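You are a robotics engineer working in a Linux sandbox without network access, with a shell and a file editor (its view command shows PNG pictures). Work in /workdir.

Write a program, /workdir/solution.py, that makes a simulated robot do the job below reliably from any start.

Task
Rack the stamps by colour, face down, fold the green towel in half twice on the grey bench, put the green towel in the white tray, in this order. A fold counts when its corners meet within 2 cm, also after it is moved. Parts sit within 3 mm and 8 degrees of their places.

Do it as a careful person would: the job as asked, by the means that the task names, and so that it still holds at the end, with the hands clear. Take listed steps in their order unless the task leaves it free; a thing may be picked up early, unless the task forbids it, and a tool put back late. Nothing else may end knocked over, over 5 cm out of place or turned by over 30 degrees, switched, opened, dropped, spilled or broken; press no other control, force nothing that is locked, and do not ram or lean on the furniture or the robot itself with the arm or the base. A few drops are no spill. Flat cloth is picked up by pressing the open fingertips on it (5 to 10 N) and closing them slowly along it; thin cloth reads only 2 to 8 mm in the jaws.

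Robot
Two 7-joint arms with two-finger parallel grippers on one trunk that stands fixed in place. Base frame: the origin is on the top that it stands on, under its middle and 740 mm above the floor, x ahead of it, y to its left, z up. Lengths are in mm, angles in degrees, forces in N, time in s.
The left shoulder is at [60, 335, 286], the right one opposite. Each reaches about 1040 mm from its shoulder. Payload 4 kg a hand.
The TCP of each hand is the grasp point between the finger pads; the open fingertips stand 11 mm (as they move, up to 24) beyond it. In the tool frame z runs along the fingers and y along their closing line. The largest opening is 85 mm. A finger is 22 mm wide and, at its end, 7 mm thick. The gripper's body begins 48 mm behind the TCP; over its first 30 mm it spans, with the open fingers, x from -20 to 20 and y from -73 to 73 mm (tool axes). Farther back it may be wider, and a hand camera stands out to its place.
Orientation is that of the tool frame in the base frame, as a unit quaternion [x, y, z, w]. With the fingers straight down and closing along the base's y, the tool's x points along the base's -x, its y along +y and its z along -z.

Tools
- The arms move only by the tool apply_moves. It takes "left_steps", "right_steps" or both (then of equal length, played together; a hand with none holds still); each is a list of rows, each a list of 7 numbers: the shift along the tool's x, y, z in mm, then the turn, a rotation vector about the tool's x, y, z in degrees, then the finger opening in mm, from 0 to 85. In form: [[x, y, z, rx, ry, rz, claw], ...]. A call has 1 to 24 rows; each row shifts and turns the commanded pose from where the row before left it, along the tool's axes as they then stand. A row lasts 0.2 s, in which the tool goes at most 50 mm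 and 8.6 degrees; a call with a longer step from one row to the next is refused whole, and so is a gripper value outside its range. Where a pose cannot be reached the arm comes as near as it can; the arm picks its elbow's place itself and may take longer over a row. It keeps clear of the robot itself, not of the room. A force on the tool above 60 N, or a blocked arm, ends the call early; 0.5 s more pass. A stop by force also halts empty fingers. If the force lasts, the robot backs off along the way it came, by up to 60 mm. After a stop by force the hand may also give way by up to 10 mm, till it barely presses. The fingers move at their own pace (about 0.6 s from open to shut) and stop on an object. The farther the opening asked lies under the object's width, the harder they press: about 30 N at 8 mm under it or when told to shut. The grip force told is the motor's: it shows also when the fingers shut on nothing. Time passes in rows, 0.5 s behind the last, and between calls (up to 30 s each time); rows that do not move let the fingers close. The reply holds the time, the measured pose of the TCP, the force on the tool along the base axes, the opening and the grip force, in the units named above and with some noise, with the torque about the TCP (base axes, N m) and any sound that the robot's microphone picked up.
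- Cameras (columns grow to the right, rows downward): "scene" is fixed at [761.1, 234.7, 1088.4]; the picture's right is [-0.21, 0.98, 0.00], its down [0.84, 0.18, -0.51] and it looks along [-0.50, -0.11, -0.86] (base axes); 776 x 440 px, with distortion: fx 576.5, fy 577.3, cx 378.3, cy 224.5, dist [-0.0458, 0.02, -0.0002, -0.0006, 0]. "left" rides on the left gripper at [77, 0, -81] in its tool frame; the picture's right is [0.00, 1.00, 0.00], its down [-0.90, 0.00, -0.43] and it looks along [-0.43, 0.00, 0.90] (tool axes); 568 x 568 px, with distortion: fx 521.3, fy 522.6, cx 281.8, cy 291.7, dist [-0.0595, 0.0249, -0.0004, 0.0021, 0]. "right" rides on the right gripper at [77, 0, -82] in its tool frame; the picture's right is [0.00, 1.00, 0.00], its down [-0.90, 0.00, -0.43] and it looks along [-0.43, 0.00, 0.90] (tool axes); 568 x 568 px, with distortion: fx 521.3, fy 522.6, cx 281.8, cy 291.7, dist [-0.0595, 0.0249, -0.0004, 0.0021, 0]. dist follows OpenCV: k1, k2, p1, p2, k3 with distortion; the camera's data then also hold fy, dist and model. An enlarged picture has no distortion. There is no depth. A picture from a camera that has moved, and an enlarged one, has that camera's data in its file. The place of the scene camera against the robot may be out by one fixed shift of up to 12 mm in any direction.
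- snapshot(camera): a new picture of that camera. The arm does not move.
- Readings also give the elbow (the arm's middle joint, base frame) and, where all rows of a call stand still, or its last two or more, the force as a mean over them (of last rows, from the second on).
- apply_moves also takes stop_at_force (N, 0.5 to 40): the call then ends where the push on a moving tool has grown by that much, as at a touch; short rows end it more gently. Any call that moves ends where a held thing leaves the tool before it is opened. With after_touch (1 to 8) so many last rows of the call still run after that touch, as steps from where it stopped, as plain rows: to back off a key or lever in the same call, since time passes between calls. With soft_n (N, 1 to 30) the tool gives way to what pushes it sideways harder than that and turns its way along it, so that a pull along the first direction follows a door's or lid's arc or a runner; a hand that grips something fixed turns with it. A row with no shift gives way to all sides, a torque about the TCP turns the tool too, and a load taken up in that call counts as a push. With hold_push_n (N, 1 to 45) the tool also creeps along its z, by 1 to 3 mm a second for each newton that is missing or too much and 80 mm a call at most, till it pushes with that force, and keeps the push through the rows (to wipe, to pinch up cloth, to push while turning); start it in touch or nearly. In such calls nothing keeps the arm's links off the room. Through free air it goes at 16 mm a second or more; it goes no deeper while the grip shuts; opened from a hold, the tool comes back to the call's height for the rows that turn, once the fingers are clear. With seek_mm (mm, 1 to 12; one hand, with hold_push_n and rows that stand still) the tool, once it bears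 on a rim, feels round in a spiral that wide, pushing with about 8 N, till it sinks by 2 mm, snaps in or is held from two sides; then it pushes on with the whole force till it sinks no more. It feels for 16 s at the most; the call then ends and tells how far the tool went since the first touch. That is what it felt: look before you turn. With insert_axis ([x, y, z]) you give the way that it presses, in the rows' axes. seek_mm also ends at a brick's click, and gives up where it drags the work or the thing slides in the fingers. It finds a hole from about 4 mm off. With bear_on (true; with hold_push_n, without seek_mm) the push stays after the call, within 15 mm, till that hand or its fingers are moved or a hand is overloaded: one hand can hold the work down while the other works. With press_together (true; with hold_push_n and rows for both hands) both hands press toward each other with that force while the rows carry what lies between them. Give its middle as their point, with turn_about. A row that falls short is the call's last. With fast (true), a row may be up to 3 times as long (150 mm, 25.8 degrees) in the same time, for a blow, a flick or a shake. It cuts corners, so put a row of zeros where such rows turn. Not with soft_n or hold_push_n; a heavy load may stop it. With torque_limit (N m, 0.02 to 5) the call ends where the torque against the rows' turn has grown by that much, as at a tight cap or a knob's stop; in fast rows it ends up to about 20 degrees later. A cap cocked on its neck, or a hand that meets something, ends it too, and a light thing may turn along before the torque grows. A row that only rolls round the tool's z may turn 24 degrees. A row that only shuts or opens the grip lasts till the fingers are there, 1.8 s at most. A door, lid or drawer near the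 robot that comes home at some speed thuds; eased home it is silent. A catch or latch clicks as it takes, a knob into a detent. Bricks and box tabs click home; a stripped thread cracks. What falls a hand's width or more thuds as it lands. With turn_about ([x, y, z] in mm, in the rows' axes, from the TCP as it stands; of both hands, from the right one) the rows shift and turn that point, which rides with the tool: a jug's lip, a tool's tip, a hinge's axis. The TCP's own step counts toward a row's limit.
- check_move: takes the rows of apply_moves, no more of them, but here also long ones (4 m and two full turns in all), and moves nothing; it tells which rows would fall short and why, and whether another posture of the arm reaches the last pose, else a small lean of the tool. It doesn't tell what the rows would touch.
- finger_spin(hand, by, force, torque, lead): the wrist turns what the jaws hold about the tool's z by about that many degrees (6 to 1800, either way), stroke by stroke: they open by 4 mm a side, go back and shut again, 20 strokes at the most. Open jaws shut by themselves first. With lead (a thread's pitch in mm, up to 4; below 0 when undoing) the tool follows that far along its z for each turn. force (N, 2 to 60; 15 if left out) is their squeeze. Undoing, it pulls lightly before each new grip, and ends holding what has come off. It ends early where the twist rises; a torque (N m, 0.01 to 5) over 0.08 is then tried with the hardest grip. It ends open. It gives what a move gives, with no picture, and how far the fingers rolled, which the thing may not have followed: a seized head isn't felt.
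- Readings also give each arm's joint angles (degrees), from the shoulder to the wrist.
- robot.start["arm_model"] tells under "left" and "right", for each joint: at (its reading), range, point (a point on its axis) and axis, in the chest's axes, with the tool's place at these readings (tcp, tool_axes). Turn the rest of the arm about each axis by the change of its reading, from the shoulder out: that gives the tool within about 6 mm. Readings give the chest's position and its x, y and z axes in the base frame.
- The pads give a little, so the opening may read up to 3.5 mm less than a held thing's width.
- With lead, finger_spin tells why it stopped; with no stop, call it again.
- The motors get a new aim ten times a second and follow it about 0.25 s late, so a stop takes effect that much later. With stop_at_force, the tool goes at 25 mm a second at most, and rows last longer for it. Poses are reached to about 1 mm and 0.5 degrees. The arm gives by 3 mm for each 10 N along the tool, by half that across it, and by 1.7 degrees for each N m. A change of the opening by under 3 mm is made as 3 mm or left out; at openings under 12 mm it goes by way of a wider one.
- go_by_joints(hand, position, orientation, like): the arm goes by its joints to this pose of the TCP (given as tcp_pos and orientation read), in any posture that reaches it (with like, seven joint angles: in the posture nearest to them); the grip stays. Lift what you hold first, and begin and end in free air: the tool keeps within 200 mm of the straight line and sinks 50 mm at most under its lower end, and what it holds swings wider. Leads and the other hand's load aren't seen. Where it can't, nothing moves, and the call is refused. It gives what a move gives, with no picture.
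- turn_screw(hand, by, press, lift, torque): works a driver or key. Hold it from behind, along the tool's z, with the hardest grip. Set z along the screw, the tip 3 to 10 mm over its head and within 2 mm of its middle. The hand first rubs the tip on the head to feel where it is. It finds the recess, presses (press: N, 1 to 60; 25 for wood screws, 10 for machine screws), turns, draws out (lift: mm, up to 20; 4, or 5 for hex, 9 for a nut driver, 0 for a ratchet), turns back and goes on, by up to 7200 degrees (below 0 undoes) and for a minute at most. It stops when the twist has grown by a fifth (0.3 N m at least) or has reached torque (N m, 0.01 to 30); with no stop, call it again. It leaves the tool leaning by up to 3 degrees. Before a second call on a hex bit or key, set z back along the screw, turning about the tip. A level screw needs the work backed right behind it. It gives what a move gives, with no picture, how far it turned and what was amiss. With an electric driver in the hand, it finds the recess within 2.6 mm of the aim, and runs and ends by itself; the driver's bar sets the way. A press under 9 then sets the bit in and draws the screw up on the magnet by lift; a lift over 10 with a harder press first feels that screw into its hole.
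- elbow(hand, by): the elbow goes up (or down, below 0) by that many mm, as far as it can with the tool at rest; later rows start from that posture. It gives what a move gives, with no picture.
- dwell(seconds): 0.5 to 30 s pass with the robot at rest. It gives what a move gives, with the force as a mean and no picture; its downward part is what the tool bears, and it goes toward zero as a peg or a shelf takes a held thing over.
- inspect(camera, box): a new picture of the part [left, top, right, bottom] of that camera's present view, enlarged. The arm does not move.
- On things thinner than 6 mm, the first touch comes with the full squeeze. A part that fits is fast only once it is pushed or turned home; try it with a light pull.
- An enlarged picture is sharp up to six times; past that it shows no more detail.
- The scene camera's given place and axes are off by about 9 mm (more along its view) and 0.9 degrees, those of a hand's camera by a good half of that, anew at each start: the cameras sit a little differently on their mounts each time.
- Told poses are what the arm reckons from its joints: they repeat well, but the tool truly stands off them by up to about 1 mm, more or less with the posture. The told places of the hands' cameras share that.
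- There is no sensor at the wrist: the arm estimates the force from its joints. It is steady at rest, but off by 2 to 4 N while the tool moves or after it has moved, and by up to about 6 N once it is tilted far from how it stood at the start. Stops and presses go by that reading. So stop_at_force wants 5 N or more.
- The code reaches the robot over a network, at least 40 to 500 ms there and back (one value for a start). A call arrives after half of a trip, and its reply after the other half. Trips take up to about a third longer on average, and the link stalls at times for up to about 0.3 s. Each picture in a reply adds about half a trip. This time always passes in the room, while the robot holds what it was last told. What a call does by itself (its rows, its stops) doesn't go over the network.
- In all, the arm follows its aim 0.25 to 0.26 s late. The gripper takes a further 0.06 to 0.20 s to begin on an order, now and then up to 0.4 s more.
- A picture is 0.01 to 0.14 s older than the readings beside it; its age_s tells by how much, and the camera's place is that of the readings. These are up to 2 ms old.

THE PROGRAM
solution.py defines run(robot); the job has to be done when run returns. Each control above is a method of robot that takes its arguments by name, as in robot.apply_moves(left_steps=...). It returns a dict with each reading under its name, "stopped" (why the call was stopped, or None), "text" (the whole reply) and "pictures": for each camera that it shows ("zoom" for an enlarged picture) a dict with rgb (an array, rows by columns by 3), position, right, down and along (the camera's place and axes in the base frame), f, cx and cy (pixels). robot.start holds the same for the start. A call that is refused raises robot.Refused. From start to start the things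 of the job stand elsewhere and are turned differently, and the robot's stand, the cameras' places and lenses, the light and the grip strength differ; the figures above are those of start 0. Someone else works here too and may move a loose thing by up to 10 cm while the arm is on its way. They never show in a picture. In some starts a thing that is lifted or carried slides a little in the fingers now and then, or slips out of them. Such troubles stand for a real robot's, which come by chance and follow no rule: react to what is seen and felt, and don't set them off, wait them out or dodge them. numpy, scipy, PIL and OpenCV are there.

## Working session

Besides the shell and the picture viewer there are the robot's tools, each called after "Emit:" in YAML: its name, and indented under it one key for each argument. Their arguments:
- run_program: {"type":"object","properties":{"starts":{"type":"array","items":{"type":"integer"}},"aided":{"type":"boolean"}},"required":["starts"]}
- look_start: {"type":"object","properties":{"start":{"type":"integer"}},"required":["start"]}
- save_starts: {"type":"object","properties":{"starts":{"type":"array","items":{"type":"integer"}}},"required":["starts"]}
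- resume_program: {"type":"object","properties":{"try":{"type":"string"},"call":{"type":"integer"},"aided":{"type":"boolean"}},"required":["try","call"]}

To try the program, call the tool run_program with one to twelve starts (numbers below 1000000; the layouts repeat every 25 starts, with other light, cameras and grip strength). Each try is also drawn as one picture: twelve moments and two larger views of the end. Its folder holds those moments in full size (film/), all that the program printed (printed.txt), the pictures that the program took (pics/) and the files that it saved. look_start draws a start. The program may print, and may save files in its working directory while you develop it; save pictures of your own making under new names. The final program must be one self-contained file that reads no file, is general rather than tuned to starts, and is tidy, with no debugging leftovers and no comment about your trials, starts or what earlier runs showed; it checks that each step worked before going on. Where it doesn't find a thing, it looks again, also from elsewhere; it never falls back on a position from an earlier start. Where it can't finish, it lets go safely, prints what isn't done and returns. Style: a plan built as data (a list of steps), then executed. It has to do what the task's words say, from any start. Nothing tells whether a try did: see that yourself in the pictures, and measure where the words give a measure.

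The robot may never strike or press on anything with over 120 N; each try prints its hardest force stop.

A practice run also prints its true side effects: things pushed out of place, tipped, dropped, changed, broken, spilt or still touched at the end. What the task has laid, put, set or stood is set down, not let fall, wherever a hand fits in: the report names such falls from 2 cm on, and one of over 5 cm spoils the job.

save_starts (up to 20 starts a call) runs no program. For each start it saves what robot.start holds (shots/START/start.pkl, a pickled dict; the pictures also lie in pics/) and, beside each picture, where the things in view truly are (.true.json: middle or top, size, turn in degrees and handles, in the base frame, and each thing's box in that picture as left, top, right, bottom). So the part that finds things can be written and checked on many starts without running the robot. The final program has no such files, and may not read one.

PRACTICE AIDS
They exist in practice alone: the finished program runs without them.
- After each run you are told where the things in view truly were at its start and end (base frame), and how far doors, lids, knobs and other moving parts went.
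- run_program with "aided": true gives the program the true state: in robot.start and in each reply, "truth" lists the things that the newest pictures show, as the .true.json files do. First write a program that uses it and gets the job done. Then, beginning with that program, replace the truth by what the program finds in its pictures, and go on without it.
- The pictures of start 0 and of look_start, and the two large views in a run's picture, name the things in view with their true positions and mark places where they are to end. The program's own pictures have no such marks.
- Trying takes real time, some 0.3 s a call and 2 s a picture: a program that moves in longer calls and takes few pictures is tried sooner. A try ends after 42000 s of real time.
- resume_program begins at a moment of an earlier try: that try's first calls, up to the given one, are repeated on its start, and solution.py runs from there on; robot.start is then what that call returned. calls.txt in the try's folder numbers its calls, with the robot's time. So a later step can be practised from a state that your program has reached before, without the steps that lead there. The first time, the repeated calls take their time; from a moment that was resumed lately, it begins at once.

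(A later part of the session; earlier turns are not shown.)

```bash
cd /workdir; wc -l src/*; ls; ls runs 2>/dev/null | tail -20
```

```text
   60 src/00_head.py
  297 src/05_motion.py
   96 src/10_vision.py
  160 src/20_stampvision.py
  356 src/30_stamps.py
  128 src/40_towelvision.py
  551 src/50_towel.py
   57 src/90_plan.py
 1705 total
__pycache__
_state.py
cache
cyc.py
dbg.py
drag.py
drag2.py
ed.py
exp.py
exp2.py
explib.py
explib2.py
final.py
first.py
hems.py
keep.py
kin.py
layers.py
lc.sh
lg.sh
load.py
lv.sh
mk.sh
mont.py
once.py
pics
pics.py
pics2.py
pinches.py
resume.py
runs
shots
show.sh
sl.sh
solution.py
spr.py
src
src_good1
src_good2
src_good3
src_good4
src_good5
src_good6
src_good7
src_old1
src_old2
src_old3
src_old4
start0
t1.py
t_a.py
t_aim.py
t_bl.py
t_chi.py
t_die.py
t_die2.py
t_dump.py
t_err.py
t_fl.py
t_heaps.py
t_hh.py
t_hh2.py
t_ins.py
t_ov.py
t_rel.py
t_slid.py
t_sq.py
t_tips.py
t_top.py
t_top2.py
t_top3.py
t_tr.py
t_tr2.py
up4.py
view
x1.py
x2.py
zooms.py
056_start196
056_start197
056_start198
057_start193
058_start193
059_start193
060_start193
061_start187
062_start200
062_start201
062_start202
062_start203
062_start204
062_start205
062_start206
062_start207
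062_start208
062_start209
062_start210
062_start211
```

```bash
cd /workdir; cat src/90_plan.py; cat src/00_head.py
```

```text
# ---------------------------------------------------------------- the plan

# After trouble in a step its recovery runs, and the plan goes on from the step whose action is its fallback.
Step = namedtuple("Step", "aim action recovery fallback tries")


def make_plan(arms):
    stamps, towel = StampWork(arms), TowelWork(arms)
    return [
        Step("find the rack", stamps.find_rack, arms.pause, stamps.find_rack, 3),
        Step("rack the stamps by colour, face down", stamps.rack_all, stamps.let_go, stamps.rack_all, 10),
        Step("check the rack", stamps.check_rack, stamps.raise_fallen, stamps.rack_all, 4),
        Step("find the bench's front edge", towel.find_edge, arms.pause, towel.find_edge, 3),
        Step("bring in the right hand", stamps.hand_over, arms.pause, stamps.hand_over, 3),
        Step("take the towel by a corner", towel.take_corner, towel.let_go, towel.take_corner, 10),
        Step("take the opposite corner", towel.take_diagonal, towel.let_go, towel.take_corner, 10),
        Step("take the towel by a short side", towel.take_short_side, towel.let_go, towel.take_corner, 12),
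        Step("spread the towel", towel.spread, towel.let_go, towel.take_corner, 10),
        Step("find the towel's flat side", towel.find_hem, towel.let_go, towel.take_corner, 12),
        Step("take the towel's flat side", towel.take_hem, towel.let_go, towel.find_hem, 12),
        Step("lay half of the towel down", towel.lay_half, towel.hang_up, towel.spread, 24),
        Step("fold the towel in half", towel.fold_once, towel.let_go, towel.take_corner, 5),
        Step("check the first fold", towel.check_first_fold, towel.let_go, towel.take_corner, 5),
        Step("fold the towel in half again", towel.fold_twice, towel.let_go, towel.check_first_fold, 6),
        Step("check the second fold", towel.check_second_fold, towel.let_go, towel.take_corner, 4),
        Step("put the towel in the tray", towel.put_in_tray, towel.let_go, towel.check_second_fold, 5),
        Step("check the towel in the tray", towel.check_tray, towel.let_go, towel.check_tray, 3),
    ]


def execute(plan, troubles, at=0):
    """Works through a plan; gives the steps that are not done."""
    failures = [0] * len(plan)
    while at < len(plan):
        step = plan[at]
        mark(at, plan)  #dev
        try:
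            step.action()
            at += 1
        except troubles as trouble:
            print(f"{step.aim}: {trouble}")
            log("TROUBLE", step.aim, trouble)
            try:
                step.recovery()
            except troubles as further:
                print(f"while letting go: {further}")
                log("TROUBLE2", further)
            failures[at] += 1
            if failures[at] >= step.tries:
                break
            at = [other.action for other in plan].index(step.fallback)
    return plan[at:]


def run(robot):
    for step in execute(make_plan(Arms(robot)), (Trouble, robot.Refused, ValueError, IndexError)):
        print("not done:", step.aim)
"""Racks the stamps by colour, folds the towel in half twice and lays it in the tray."""
import copy
import itertools
from collections import namedtuple

import cv2
import numpy as np
from scipy import ndimage, optimize
from scipy.spatial.transform import Rotation

# The robot (mm, degrees).
HANDS = ("left", "right")
SIDE = {"left": 1, "right": -1}
SHOULDER = {hand: np.array([60.0, 330.0 * SIDE[hand], 286.0]) for hand in HANDS}
UPPER_ARM, FOREARM, WRIST = 420.8, 314.4, 309.5
CAMERA_AT = np.array([77.0, 0.0, -81.0])
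CAMERA_LEAN = 25.5
FINGERS_DOWN = Rotation.from_quat([0, 1, 0, 0])
RESTING_PLACE = {"left": (440, 560, 180), "right": (520, -210, 180)}
WIDE = 85.0
AHEAD, LEFT, UP = np.eye(3)

# The fixed bench, which has a wall along its right edge, and the sizes of the parts.
BENCH_LOW, BENCH_HIGH = np.array([-245.0, -445.0]), np.array([445.0, 745.0])
STAMP_RADIUS, STAMP_HEIGHT, DIE_HEIGHT = 11.0, 50.0, 9.0
RACK_HEIGHT, RACK_PITCH, RING_RADIUS, RING_MIDDLE = 30.0, 44.0, 18.0, 15.3
HOLE_DEPTH = 22.0
TOWEL_WIDTH, TOWEL_LENGTH = 290.0, 385.0
TRAY_SIZE, TRAY_HEIGHT, TRAY_FLOOR = np.array([280.0, 230.0]), 30.0, 4.0

Pose = namedtuple("Pose", "position rotation")


class Trouble(Exception):
    """A step did not work as it should."""


def unit(v):
    v = np.asarray(v, float)
    return v / np.maximum(np.linalg.norm(v, axis=-1, keepdims=True), 1e-9)


def length(v):
    return np.linalg.norm(v, axis=-1)


def at_height(place, z):
    return np.array([place[0], place[1], z], float)


def heading(v):
    return float(np.degrees(np.arctan2(v[1], v[0])))


def towards(degrees):
    return np.array([np.cos(np.radians(degrees)), np.sin(np.radians(degrees)), 0.0])


def wrapped(degrees):
    return (degrees + 180) % 360 - 180
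```

```bash
cd /workdir; sed -n 1,300p src/50_towel.py
```

```text
# ---------------------------------------------------------------- folding the towel

PINCH_OPENING, PINCH_FORCE, PINCH_DEPTH = 46.0, 9.5, 26.0
CLOTH_RELEASE = 36.0
OVERHANG, DEEP_OVERHANG, CORNER_INSET = 15.0, 25.0, 15.0
DIAGONAL = float(np.hypot(TOWEL_WIDTH, TOWEL_LENGTH))
HANG_HEIGHT = TOWEL_LENGTH
LOOKOUTS = [(300, 150, 0), (300, -100, 0), (180, 150, 0), (330, 300, 0), (300, -250, 0)]


def pinching(place, height, rotation):
    """The pose with the opened fingertips at a height over a place."""
    return Pose(at_height(place, height) - rotation.apply(UP * tip_reach(PINCH_OPENING)), rotation)


def other_than(hand):
    return HANDS[1 - HANDS.index(hand)]


class TowelWork:
    """Spreads the towel, folds it twice and lays it in the tray.

    Edges that have to meet are slid over the bench's front edge and taken by their faces, which leaves them flat."""

    def __init__(self, arms):
        self.arms = arms
        self.edge = None
        self.place = None
        self.spent = []
        self.twist = {}
        self.front = {}
        self.ends = {}
        self.size = np.array([TOWEL_WIDTH, TOWEL_LENGTH])
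        self.layers = 1
        self.spreads = []
        self.smooth = False

    def find_edge(self):
        edges = [find_front_edge(self.arms.look_down("left", (BENCH_HIGH[0] - 45, y, 0), 330)) for y in (-60, 40)]
        if np.ptp(edges) > 4:
            raise Trouble("the bench's front edge is not clearly to be seen")
        self.edge = np.mean(edges)
        log("edge", edges)

    def outline(self, hand):
        return Shape([self.arms.look(hand)], self.arms.grey[hand])

    def survey(self, hand, distance=400, level=CLOTH_LEVEL):
        """The towel's whole outline, from as many places as it takes."""
        arms, views = self.arms, []
        if self.place is None:
            scene = arms.look("scene")
            shape = Shape([scene], bench_grey(scene))
            self.place = shape.points.mean(0) if shape.area > 3000 else LOOKOUTS[0]
        low, high = (180, -250, 0), (400, 330 + 200 * SIDE[hand], 0)
        place = np.clip(self.place, low, high)
        for elsewhere in LOOKOUTS:
            views.append(arms.look_down(hand, place, distance))
            shape = Shape(views, arms.grey[hand], level)
            if shape.area < 3000:
                place = np.clip(elsewhere, low, high)
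                continue
            self.place, before = shape.points.mean(0), place
            if len(shape.cut) > 20:
                place = np.clip(0.6 * shape.cut[len(shape.cut) // 2] + 0.4 * self.place, low, high)
            if length(place - before) < 25 or len(views) > 2:
                return shape
        self.place = None
        raise Trouble("the towel is not to be seen")

    def holds(self, hand):
        return self.arms.grip[hand] == 0 and self.arms.opening(hand) >= 1.0

    def check_hold(self, *hands):
        log("hold", [self.arms.opening(hand) for hand in hands])
        for hand in hands:
            if not self.holds(hand):
                raise Trouble(f"the {hand} hand has no hold of the towel")

    def plan_pinch(self, hand, tip, other=None):
        """How well and with what turn a hand can close across a tip, if may be with its camera on the cloth's side."""
        posts, other, choices = fixed_posts(hand) + self.arms.posts, other or self.arms.pose(other_than(hand)), []
        for twist, skew, pitch in itertools.product((0, -180), (0, -25, 25, -45, 45), (0, -10, 10, -20, 20)):
            yaw = heading(tip.inward) + 180 + twist + skew
            poses = [pinching(tip.place + PINCH_DEPTH * tip.inward, z, attitude(yaw, pitch)) for z in (0, 55, 110)]
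            room = min(min(ease(hand, pose), clearance(pose, PINCH_OPENING, posts) / 3, hand_gap(pose, other) / 2, 8)
                       for pose in poses)
            beyond = max(0, poses[0].position[0] + 22 * abs(towards(yaw)[1]) - self.edge)
            choices.append((room - beyond + twist / 90 - abs(skew) / 15 - abs(pitch) / 5, twist, yaw, pitch))
        return max(choices)

    def pinch(self, hand, tip):
        """Presses the open fingertips on a tip of the towel and closes them; where no fold rises, it takes more."""
        arms = self.arms
        for more in (0, 4, 8, 12):
            _, self.twist[hand], yaw, pitch = self.plan_pinch(hand, tip)
            rotation, above = attitude(yaw, pitch), 10 + abs(pitch) / 5
            arms.travel(hand, pinching(tip.place + PINCH_DEPTH * tip.inward, 130, rotation), PINCH_OPENING + 20)
            seen = [other for other in self.outline(hand).tips() if length(other.place - tip.place) < 35]
            if not seen:
                raise Trouble("the towel's tip is no longer where it was")
            tip = min(seen, key=lambda other: length(other.place - tip.place) + other.angle / 4)
            log("pinch", hand, tip.place, heading(tip.inward), tip.angle, yaw, pitch, towel())
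            spot, opening = tip.place + (PINCH_DEPTH + more) * tip.inward, PINCH_OPENING + 2 * more
            descent = [pinching(spot, height, rotation) for height in (75, 30, above)]
            if min(hand_gap(pose, arms.pose(other_than(hand))) for pose in descent) < 2:
                raise Trouble("the other hand leaves no room at the towel's tip")
            arms.move({hand: descent}, 25, {hand: opening})
            arms.pause()
            log("  level", (rotation.inv() * arms.pose(hand).rotation).as_rotvec(degrees=True), arms.force(hand), arms.reading[hand + "_torque"])
            ramp = np.r_[[opening] * 6, np.arange(opening - 4, 12, -4), 0]
            arms.follow({hand: [Pose(arms.pose(hand).position, rotation)] * len(ramp)}, {hand: ramp},
                        hold_push_n=PINCH_FORCE + float(np.clip(arms.force(hand)[2], -3, 3)))
            log("  shut", (rotation.inv() * arms.pose(hand).rotation).as_rotvec(degrees=True), arms.force(hand), arms.tips(hand) - spot, arms.opening(hand))
            arms.push({hand: arms.shifted(hand, 30 * UP)}, 15)
            if self.holds(hand) and not arms.reading["stopped"]:
                return
            self.release([hand])
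        raise Trouble("the fingers raise no fold in the towel")

    def release(self, hands, away=0.0, opening=CLOTH_RELEASE, rise=12):
        """Opens the fingers, draws them away from the cloth while it sinks off them, and rises clear of it."""
        arms = self.arms
        arms.set_grip({hand: opening for hand in hands})
        arms.move({hand: arms.shifted(hand, away + rise * UP) for hand in hands}, 8)
        arms.move({hand: arms.shifted(hand, 110 * UP) for hand in hands}, 25)

    def yaw(self, hand):
        """The yaw in which a hand closes along x. Without twist, its camera is on the other hand's side."""
        return 90 * SIDE[hand] + self.twist[hand]

    def lean(self, hand):
        """With their cameras twisted outwards the hands can work close together, if their wrists lean apart."""
        return 8 * SIDE[hand] if self.twist[hand] else 0

    def carry(self, span, stations, step=20):
        """Moves both hands, span apart, through stations.

        Each gives their middle, the turn of their line, and either one lean ahead or the leans of each hand."""
        def pose(hand, middle, turn, *leans):
            lean = leans[HANDS.index(hand)] if len(leans) > 1 else (leans[0], 0)
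            return tips_at(np.array(middle) + SIDE[hand] * span / 2 * towards(90 + turn),
                           self.yaw(hand) + turn, lean)

        self.arms.move({hand: [pose(hand, *station) for station in stations] for hand in HANDS}, step)
        self.check_hold(*HANDS)

    def span(self):
        return length((self.arms.tips("left") - self.arms.tips("right"))[:2])

    def middle(self, hands=HANDS):
        return np.mean([self.arms.tips(hand) for hand in hands], 0)

    def stretch(self, span, hands):
        """Draws the hands apart to a span, or till the cloth between them is taut."""
        arms, more = self.arms, span - self.span()
        line = unit((arms.tips("left") - arms.tips("right")) * (1, 1, 0))
        if more > 0:
            arms.push({hand: arms.shifted(hand, SIDE[hand] * more / len(hands) * line) for hand in hands}, 4,
                      stop_at_force=7)
        log("stretched", round(span - more), self.span(), arms.force("left"), arms.force("right"))
        self.check_hold(*HANDS)

    def take_corner(self):
        """The right hand takes a flat, square corner on its side; one that has not served before goes first."""
        self.arms.rest("left")
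        shape = self.survey("right")

        def merit(tip):
            awkward = 8 * max(0, 5 - self.plan_pinch("right", tip)[0]) + max(0, 110 - tip.place[0]) / 2
            spent = 40 * sum(length(tip.place[:2] - place[:2]) < 60 for place in self.spent[-3:])
            log("  tip", tip.place, round(shape.flaws(tip.place)), round(awkward), spent)
            return -shape.flaws(tip.place) - awkward - spent - tip.place[1] / 8

        tip = max(shape.tips(), key=merit, default=None)
        if tip is None:
            raise Trouble("no corner of the towel is to be seen")
        self.spent.append(tip.place)
        self.pinch("right", tip)

    def trail(self):
        """Hangs the towel from the right hand and trails it along the bench; gives the tip that comes last."""
        arms = self.arms
        x, yaw = self.edge - 145, self.yaw("right")
        self.place = np.array([x, -40, 0])
        position, rotation = arms.pose("right")
        arms.move({"right": Pose(np.array([x + 20, position[1] / 2 + 90, 220]), rotation)})
        arms.move({"right": tips_at((x, 300, DIAGONAL - 20), yaw, (0, -45))}, 30)
        self.check_hold("right")
        arms.move({"right": [tips_at((x, 110, 370), yaw, (10, -20)), tips_at((x, -210, 70), yaw, (12, 5)),
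                             tips_at((x, -275, 25), yaw, (10, 8))]}, 25)
        shape, held = Shape([arms.look_down("left", (x, 90, 0), 380)], arms.grey["left"]), arms.tips("right")
        tail = max(shape.tips(), key=lambda tip: length(tip.place - held) - tip.angle / 2, default=None)
        if tail is None:
            raise Trouble("the towel does not trail out")
        log("kite", tail.place, length(tail.place - held), tail.angle, shape.flaws(tail.place), towel())
        return tail

    def take_diagonal(self):
        """The left hand takes the trailing corner. If that is not the opposite one, the right hand changes to it."""
        for _ in range(5):
            tail = self.trail()
            if length(tail.place - self.arms.tips("right")) > TOWEL_LENGTH - 5:
                return self.pinch("left", tail)
            self.release(["right"], -15 * LEFT)
            self.arms.rest("left")
            self.pinch("right", tail)
        raise Trouble("the towel does not hang open")

    def next_corner(self, shape, hand):
        """Of the towel laid down from its diagonal, the free corner that comes first along the hem from a hand."""
        held = self.arms.tips(hand)
        tips = [tip for tip in shape.tips() if tip.place[0] > held[0] + 60 and length(tip.place - held) > 120]
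        if not tips:
            raise Trouble("no free corner of the towel is to be seen")
        return max(tips, key=lambda tip: SIDE[hand] * heading(tip.place - held) - tip.angle / 4)

    def lean_away(self, hand, tip):
        """Leans a hand about its fingertips, so that it leaves the other one room at a tip.

        The right one leans less to its side, where its elbow would swing to the wall."""
        def leaning(lean):
            return tips_at(self.arms.tips(hand), self.yaw(hand), lean)

        def merit(lean):
            room = min(ease(hand, leaning(lean)), clearance(leaning(lean), 0, fixed_posts(hand) + self.arms.posts), 3)
            return 3 * room + self.plan_pinch(other_than(hand), tip, leaning(lean))[0]

        leans = {"left": [(25, 20), (25, 10), (35, 25), (25, 0)], "right": [(38, -10), (45, -15), (38, 0), (25, 0)]}
        log("  lean", [round(merit(lean)) for lean in leans[hand]])
        self.arms.move({hand: leaning(max(leans[hand], key=merit))})

    def take_short_side(self):
        """Lays the towel down from its diagonal. The hand farther from the upper layer's free corner changes to it."""
        arms, taut = self.arms, DIAGONAL - 2 * PINCH_DEPTH
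        self.carry(min(self.span(), taut) - 10, [((300, 0, 200), 0, 25), ((260, 30, 290), 0, 40)], 30)
        self.stretch(taut, HANDS)
        self.carry(self.span() - 8, [((self.edge + 50, 70, 260), 0, 0), ((self.edge + 50, 70, 140), 0, 0),
                                     ((self.edge - 135, 70, 115), 1, 20), ((self.edge - 230, 70, 20), 2, 25)])
        self.place = np.array([self.edge - 100, 70, 0])
        shape = Shape([arms.look_closely(self.place, 190)], arms.grey["scene"])

        def on_top(hand):
            corner = self.next_corner(shape, hand).place
            too_far = length(corner - arms.tips(hand)) > TOWEL_WIDTH + 25
            log("  top", hand, corner, too_far, shape.hem_strength(corner, -SIDE[hand] * np.arange(105, 156, 2)))
            return not too_far, shape.hem_strength(corner, -SIDE[hand] * np.arange(105, 156, 2))

        keeper = max(HANDS, key=on_top) if self.span() > TOWEL_LENGTH - 15 else "right"
        taker = other_than(keeper)
        self.spent += [arms.tips(hand) for hand in HANDS]
        self.release([taker], 10 * AHEAD)
        tip = self.next_corner(Shape([arms.look_down(taker, self.place, 380)], arms.grey[taker]), keeper)
        log("triangle", keeper, tip.place, length(tip.place - arms.tips(keeper)), towel())
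        if not 160 < length(tip.place - arms.tips(keeper)) < TOWEL_WIDTH + 10:
            raise Trouble("the towel's short side does not lie free")
        self.lean_away(keeper, tip)
        self.pinch(taker, tip)
        arms.move({hand: arms.shifted(hand, 100 * UP) for hand in HANDS}, 30)
        self.stretch(TOWEL_WIDTH - 55, [taker])
        if self.span() < TOWEL_WIDTH - 110:
            raise Trouble("the towel's short side does not come free")
        self.twist = {hand: self.twist[hand] + 20 * SIDE[hand] for hand in HANDS}
        self.carry(self.span() - 3, [((350, 80, 280), 0, 20)], 30)
        self.spreads.append(0)

    def spread(self):
        """Hangs the towel from a short side and draws it over the bench's edge, so that the other one lies flat.

        Held by its faces, as it is after the first time, it hangs lower than from pinches and is drawn farther."""
        self.check_hold(*HANDS)
        span, edge = self.span(), self.edge
        drawn = [(250, 225, 25), (150, 230, 30)] if self.spreads[-1] else [(250, 175, 25), (170, 175, 30)]
        for step, stations in ((30, [(edge - 50, HANG_HEIGHT + 5, 15)]),
                               (25, [(edge + 30, HANG_HEIGHT + 5, 0), (edge + 30, HANG_HEIGHT - 75, 0),
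                                     (330, 230, 15), *drawn, (210, 90, 15), (275, 20, 0)])):
            self.carry(span, [((x, 55, z), 0, lean) for x, z, lean in stations], step)
            log("spread", peek(self.arms, 280, (380, 55, 150)))
        self.release(HANDS)
        self.place = np.array([edge - 130, 55, 0])
        self.spreads[-1] += 1

    def is_sharp(self, shape, corner):
        """Whether a corner lies out flat: a rolled one looks blunt. Cloth that was handled much is allowed more."""
        log("  sharp", shape.around(corner, 45)[0])
        return shape.around(corner, 45)[0] < 107.5 + max(0, sum(self.spreads) - 3)

    def slide(self, corners, goal):
        """Slides the towel by its front corners, with the fingertips pressed on it, till their middle is at a goal."""
        arms, opening, behind = self.arms, 16, 27 + max(goal[0] - self.edge, OVERHANG)
        middle, side = (corners["left"] + corners["right"]) / 2, corners["left"] - corners["right"]

        def on(hand, part, z):
            turn = (1 - part) * (heading(side) - 90)
            place = (middle + part * (at_height(goal, 0) - middle) - behind * towards(turn)
                     + SIDE[hand] * (length(side) / 2 - 25) * towards(turn + 90))
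            return tips_at(place + z * UP, self.yaw(hand) + turn, (0, self.lean(hand)), opening)

        for hand in reversed(HANDS):
            if arms.miss(hand, on(hand, 0, 90)) > 30:
```

```bash
cd /workdir; sed -n 300,560p src/50_towel.py
```

```text
            if arms.miss(hand, on(hand, 0, 90)) > 30:
                above = on(hand, 0, 110)
                arms.travel(hand, Pose(above.position + 50 * SIDE[hand] * LEFT, above.rotation), opening)
        level = 1 + CLOTH_LEVEL * self.layers
        arms.move({hand: [on(hand, 0, z) for z in (40, level + 8, level)] for hand in HANDS})
        offset = float(np.clip(max(arms.force(hand)[2] for hand in HANDS), 0, 3))
        rows = 3 + int(max(length(on(hand, 1, 0).position - on(hand, 0, 0).position) for hand in HANDS) / 10)
        parts = np.r_[[0] * 4, np.linspace(0, 1, min(rows, 19)), 1]
        log("  press", [(arms.tips(hand)[2].round(1), arms.force(hand)[2]) for hand in HANDS])
        arms.follow({hand: [on(hand, part, level) for part in parts] for hand in HANDS}, hold_push_n=7 + offset)
        log("  pressed", [(arms.tips(hand)[2].round(1), arms.force(hand)[2]) for hand in HANDS])
        arms.move({hand: on(hand, 1, 100) for hand in HANDS}, 25)

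    def slide_out(self, y, overhang):
        """Slides the towel's front side just over the bench's edge; tells along y where to take its corners.

        Few layers droop soon, and then look shorter from above."""
        corners, least = self.front, min(overhang, 10 + 5 * self.layers) - 7
        half = length(corners["left"] - corners["right"]) / 2
        for _ in range(4):
            self.slide(corners, (self.edge + overhang, y))
            corners = {hand: self.outline(hand).front_corner(SIDE[hand], (self.edge, y + SIDE[hand] * half))
                       for hand in HANDS}
            y = (corners["left"][1] + corners["right"][1]) / 2
            log("slid", corners, towel())
            if all(least < corner[0] - self.edge < overhang + 7 for corner in corners.values()):
                return {hand: corners[hand][1] - CORNER_INSET * SIDE[hand] for hand in HANDS}
        raise Trouble("the towel did not slide to the bench's edge")

    def take_faces(self, places, leans=None):
        """Takes the cloth that sticks out over the bench's edge by its faces; the lower finger sweeps it up."""
        arms, tilt, wide = self.arms, 50, 48
        across = np.array([-np.cos(np.radians(tilt)), 0, np.sin(np.radians(tilt))])

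        def lower_tip_at(hand, out, z, opening):
            lean = leans[HANDS.index(hand)] if leans else self.lean(hand)
            place = (self.edge + out + 11 * np.sin(np.radians(abs(lean))), places[hand], z)
            return tips_at(place + across * opening / 2, self.yaw(hand), (tilt - max(z - 3, 0) / 4, lean), opening)

        def go(step, *stations):
            arms.move({hand: [lower_tip_at(hand, *station) for station in stations] for hand in HANDS}, step,
                      dict.fromkeys(HANDS, [station[2] for station in stations]))

        go(35, (28, 60, wide), (28, -8, wide), (0, -24, wide))
        go(20, (0, -15, wide), (4, -7, wide), (0, -4, wide), (0, 0, wide), (0, 2, 30), (0, 3, 12), (0, 3, 0), (0, 3, 0))
        arms.pause()
        log("face", [(arms.force(hand), arms.opening(hand)) for hand in HANDS])
        if not all(map(self.holds, HANDS)):
            go(15, (0, 3, 12), (0, 2, 30), (0, 0, wide), (28, -4, wide), (28, 60, wide))
            raise Trouble("the fingers missed the towel's edge")

    def find_side(self):
        """Notes the corners of the short side that faces the bench's edge, and whether that side lies smooth."""
        self.arms.rest("left")
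        shape = self.survey("right", 430)

        def misfit(pair):
            right, left = (tip.place for tip in pair)
            lack, angles = TOWEL_WIDTH - length(left - right), [shape.around(tip.place, 50)[0] for tip in pair]
            return max(lack / 35, -lack / 20, abs(heading(left - right) - 90) / 35,
                       shape.crookedness(right, left) / 29, np.abs(np.subtract(angles, 95)).max() / 40)

        facing = [tip for tip in shape.tips() if tip.inward @ AHEAD < 0]
        pair = min(itertools.permutations(facing, 2), key=misfit, default=None)
        log("hem", pair and [misfit(pair), pair[0].place, pair[1].place, shape.crookedness(pair[0].place, pair[1].place), [shape.around(t.place, 50)[0] for t in pair]], towel())
        if pair is None or misfit(pair) > 1:
            raise Trouble("the towel does not lie flat")
        right, left = (shape.corner(-tip.inward, tip.place) for tip in pair)
        self.smooth = (abs(length(left - right) - TOWEL_WIDTH) < 18 and shape.crookedness(right, left) < 15
                       and self.is_sharp(shape, right) and self.is_sharp(shape, left))
        self.twist = dict.fromkeys(HANDS, 0 if self.smooth else -180)
        ahead = np.cross(unit(left - right), UP)
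        self.front = {"left": shape.on_hem(left, ahead), "right": shape.on_hem(right, ahead)}

    def find_hem(self):
        """Finds the flat side. Where it may hang over the bench's edge unseen, the towel is slid back first."""
        self.layers = 1
        for _ in range(3):
            self.find_side()
            if max(corner[0] for corner in self.front.values()) < self.edge - 2:
                break
            self.slide(self.front, (self.edge - 55, 45))
        else:
            raise Trouble("the towel hangs over the bench's edge")
        if not self.smooth and self.spreads[-1] >= 4:
            raise Trouble("the towel does not come smooth")

    def take_hem(self):
        """Hangs the towel from the side that faces the bench's edge. A pull along it opens rolled corners."""
        self.take_faces(self.slide_out(30, OVERHANG if self.smooth else OVERHANG + 3))
        y = self.middle()[1]
        self.carry(self.span() + 3, [((self.edge - 20, y, 80), 0, 30)], 30)
        if self.smooth:
            self.size = np.array([1, TOWEL_LENGTH / TOWEL_WIDTH]) * length(self.front["left"] - self.front["right"])
        else:
            self.stretch(TOWEL_WIDTH - 15, HANDS)
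        self.carry(self.span(), [((350, y, 240), 0, 20), self.quarter_turn()[0]], 30)

    def quarter_turn(self):
        """The stations by which the hanging towel turns from facing the bench's edge to standing across it."""
        x = self.edge - 3 - self.size[0] / 2
        return [((340, 70, HANG_HEIGHT), 0, (20, -5), (15, 0)), ((x + 15, 100, HANG_HEIGHT), -30, (12, 0), (10, 0)),
                ((x + 10, 135, HANG_HEIGHT), -60, (6, 0), (3, -5)), ((x, 170, HANG_HEIGHT), -90, (5, 0), (0, -20))]

    def find_ends(self, turn):
        """Notes the corners that lie ahead of the hands, whose line is turned so far from the bench's edge.

        Tells whether both lie out flat."""
        ahead, aside, sharp = towards(180 + turn), towards(90 + turn), []
        for hand in HANDS:
            shape = self.outline(hand)
            self.ends[hand] = shape.corner(ahead + SIDE[hand] * aside, self.arms.tips(hand) + 90 * ahead)
            sharp.append(self.is_sharp(shape, self.ends[hand]))
        log("ends", self.ends, length(self.ends["left"] - self.ends["right"]), towel())
        return all(sharp)

    def lay_half(self):
        """Lays the lower half of the hanging towel down along the bench's edge."""
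        if not self.smooth:
            raise Trouble("the towel's side was not smooth when it was taken")
        span, (*turning, across) = self.span(), self.quarter_turn()
        x = across[0][0]
        self.carry(span, turning, 30)
        for _ in range(3):
            self.carry(span, [across, ((x, -30, 290), -90, (0, 0), (0, 10)), ((x, -95, 175), -90, (0, 0), (0, 15)),
                                  ((x, 0, 115), -90, (0, -14), (3, -14))])
            if not self.find_ends(-90):
                raise Trouble("a corner of the towel is rolled up")
            hem = self.ends["left"] - self.ends["right"]
            if abs(length(hem) - self.size[0]) < 10 and abs(heading(hem)) < 7:
                return
        raise Trouble("the towel does not lie down straight")

    def hang_up(self):
        """Lifts the towel again and turns it back, so that it can be spread and taken by its other end."""
        if self.spreads[-1] >= 5 or not all(map(self.holds, HANDS)):
            return self.let_go()
        turn = heading(self.arms.tips("left") - self.arms.tips("right")) - 90
        self.carry(self.span(), [station for station in self.quarter_turn()[::-1] if station[1] > turn - 10], 25)

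    def lay_onto(self, span, stations, drift):
        """Lays the held corners on the lying ones, allowing for their drift as the leaving fingers stroke them down.

        Stations tell how far short of the aim and how high the hands are, and their leans."""
        left, right = (self.ends[hand] - at_height(drift, 0) for hand in HANDS)
        middle, ahead, turn = (left + right) / 2, np.cross(UP, unit(left - right)), heading(left - right) - 90
        self.carry(span, [(middle - short * ahead + z * UP, turn, *leans) for short, z, *leans in stations], 15)
        self.release(HANDS, 42 * ahead, 20, -2.5)
        self.place = middle - 60 * ahead

    def check_fold(self, crease, size):
        """Makes sure of a fold whose crease faces a direction, and notes the front corners."""
        self.arms.rest("left")
        shape = self.survey("right", 150 + size[0])
        log("fold", towel())
        if not shape.is_folded(crease, size):
            raise Trouble("the towel's corners do not meet")
        self.front = {hand: shape.corner(AHEAD + SIDE[hand] * LEFT) for hand in HANDS}
        self.layers = round(self.size.prod() / size.prod())

    def fold_once(self):
        """Brings the held side back onto the other, on a shallow slope that keeps the upper layer drawn."""
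        descent = [(95, 115, 0)] + [(short, z, (0, 0), (0, 5)) for short, z in ((36, 58), (9, 20), (0, 9))]
        self.lay_onto(self.span(), descent, (3, 19))

    def check_first_fold(self):
        self.check_fold(-LEFT, self.size / (1, 2))

    def fold_twice(self):
        """Takes both layers at the front end and lays it on the other end."""
        arms, self.twist = self.arms, dict.fromkeys(HANDS, -180)
        self.take_faces(self.slide_out(self.place[1], OVERHANG))
        span, start = self.span() + 2, at_height(self.middle(), 0)
        arc = ((-20, 45, 35, 8), (-70, 100, 15, 8), (-128, 120, 0, 8), (-184, 100, -5, 3))
        self.carry(span, [(start + (x, 0, z), 0, (tilt, lean), (tilt, -8)) for x, z, tilt, lean in arc], 15)
        self.find_ends(0)
        descent = [(70, 100, (-5, 3), (-5, -9)), (25, 55, (0, -1), (2, -9)), (0, 14, (6, -3), (8, -9))]
        self.lay_onto(span, descent, (-26, -1))
        arms.move({hand: arms.shifted(hand, (130, 100 * SIDE[hand], 0)) for hand in HANDS})

    def check_second_fold(self):
        self.check_fold(AHEAD, self.size[::-1] / 2)

    def locate_tray(self):
        """Glare can hide a part of the rim, so the tray has to be seen twice in about the same place."""
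        guess = find_tray(self.arms.look("scene"))
        sightings = [guess[0]] if guess else []
        for place in sightings + [(x, y, 0) for y in (530, 440, 620) for x in (170, 330, 250)]:
            tray = find_tray(self.arms.look_down("left", np.maximum(place, 170 * AHEAD), 470))
            log("tray", guess, tray)
            if tray and any(length(tray[0] - earlier) < 50 for earlier in sightings):
                return tray
            if tray:
                sightings.append(tray[0])
        raise Trouble("the tray is not to be seen")

    def put_in_tray(self):
        """Takes the folded towel by both ends of its last crease, hangs it into the tray and lays it down there."""
        arms, leans = self.arms, (0, -30)
        places = self.slide_out(self.place[1], DEEP_OVERHANG)
        arms.move({hand: arms.shifted(hand, (0, 100 * SIDE[hand], 30)) for hand in HANDS})
        waiting = arms.pose("left")
        tray, turn = self.locate_tray()
        arms.travel("left", waiting, 48)
        self.take_faces({hand: places[hand] - inset * SIDE[hand] for hand, inset in zip(HANDS, (10, 15))}, leans)
        hanging, along = self.size[0] / 2 - DEEP_OVERHANG, towards(turn)

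        def arc(foot, turn):
            """From hanging over a place to lying on from it, always drawn a little."""
            way = [(0, hanging + 55)] + [(hanging * towards(angle)[1] + angle / 3, hanging * towards(angle)[0])
                                         for angle in (0, 25, 50, 75, 82)]
            return [(foot + ahead * towards(turn) + z * UP, turn, *((23, lean) for lean in leans)) for ahead, z in way]

        up = arc(at_height(self.middle(), 0) - (hanging + 20) * AHEAD, 0)[::-1]
        down = arc(at_height(tray, TRAY_FLOOR) - (self.size[0] / 2 - 48) * along, turn)
        past_shoulder = (at_height(SHOULDER["left"] + 205 * AHEAD, down[0][0][2]), *down[0][1:])
        span = self.span() + 1
        for stations in (up, [past_shoulder, down[0]], down[1:4], down[4:]):
            self.carry(span, stations)
            log("way", arms.tips("left"), arms.tips("right"), stations[-1][0])
        self.release(HANDS, 18 * along, 20, 0)
        self.place = tray
        arms.move({"right": arms.shifted("right", (0, -400, 30))})
        arms.rest("right")

    def check_tray(self):
        """Makes sure that the towel lies inside the tray, still folded, and takes the hand away."""
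        tray, turn = self.locate_tray()
        shape = self.survey("left", 350, TRAY_FLOOR + 2 * CLOTH_LEVEL)
        if (np.abs((shape.points - tray) @ np.c_[towards(turn), towards(turn + 90)]) > TRAY_SIZE / 2).any():
            raise Trouble("the towel does not lie inside the tray")
        log("fold", towel())
        if not shape.is_folded(towards(turn), self.size[::-1] / 2):
            raise Trouble("the towel's corners no longer meet")
        self.arms.travel("left", tips_at((self.edge, 200, 250), 135))

    def let_go(self):
        """Lays down over the bench whatever the hands hold of the towel, and takes them away."""
        arms = self.arms
        holding = [hand for hand in HANDS if self.holds(hand)]
        for hand in HANDS:
            if hand not in holding:
                arms.rest(hand)
        if holding:
            middle = self.middle(holding)
            goal = np.clip(middle, (250, -100, 20), (self.edge - 100, 250, 20))
            arms.push({hand: [arms.shifted(hand, at_height(goal, z) - middle) for z in (max(middle[2], 20), 20)]
                       for hand in holding}, 25)
            self.spent += [arms.tips(hand) for hand in holding]
            self.release(holding)
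        for hand in holding:
            arms.rest(hand)
```

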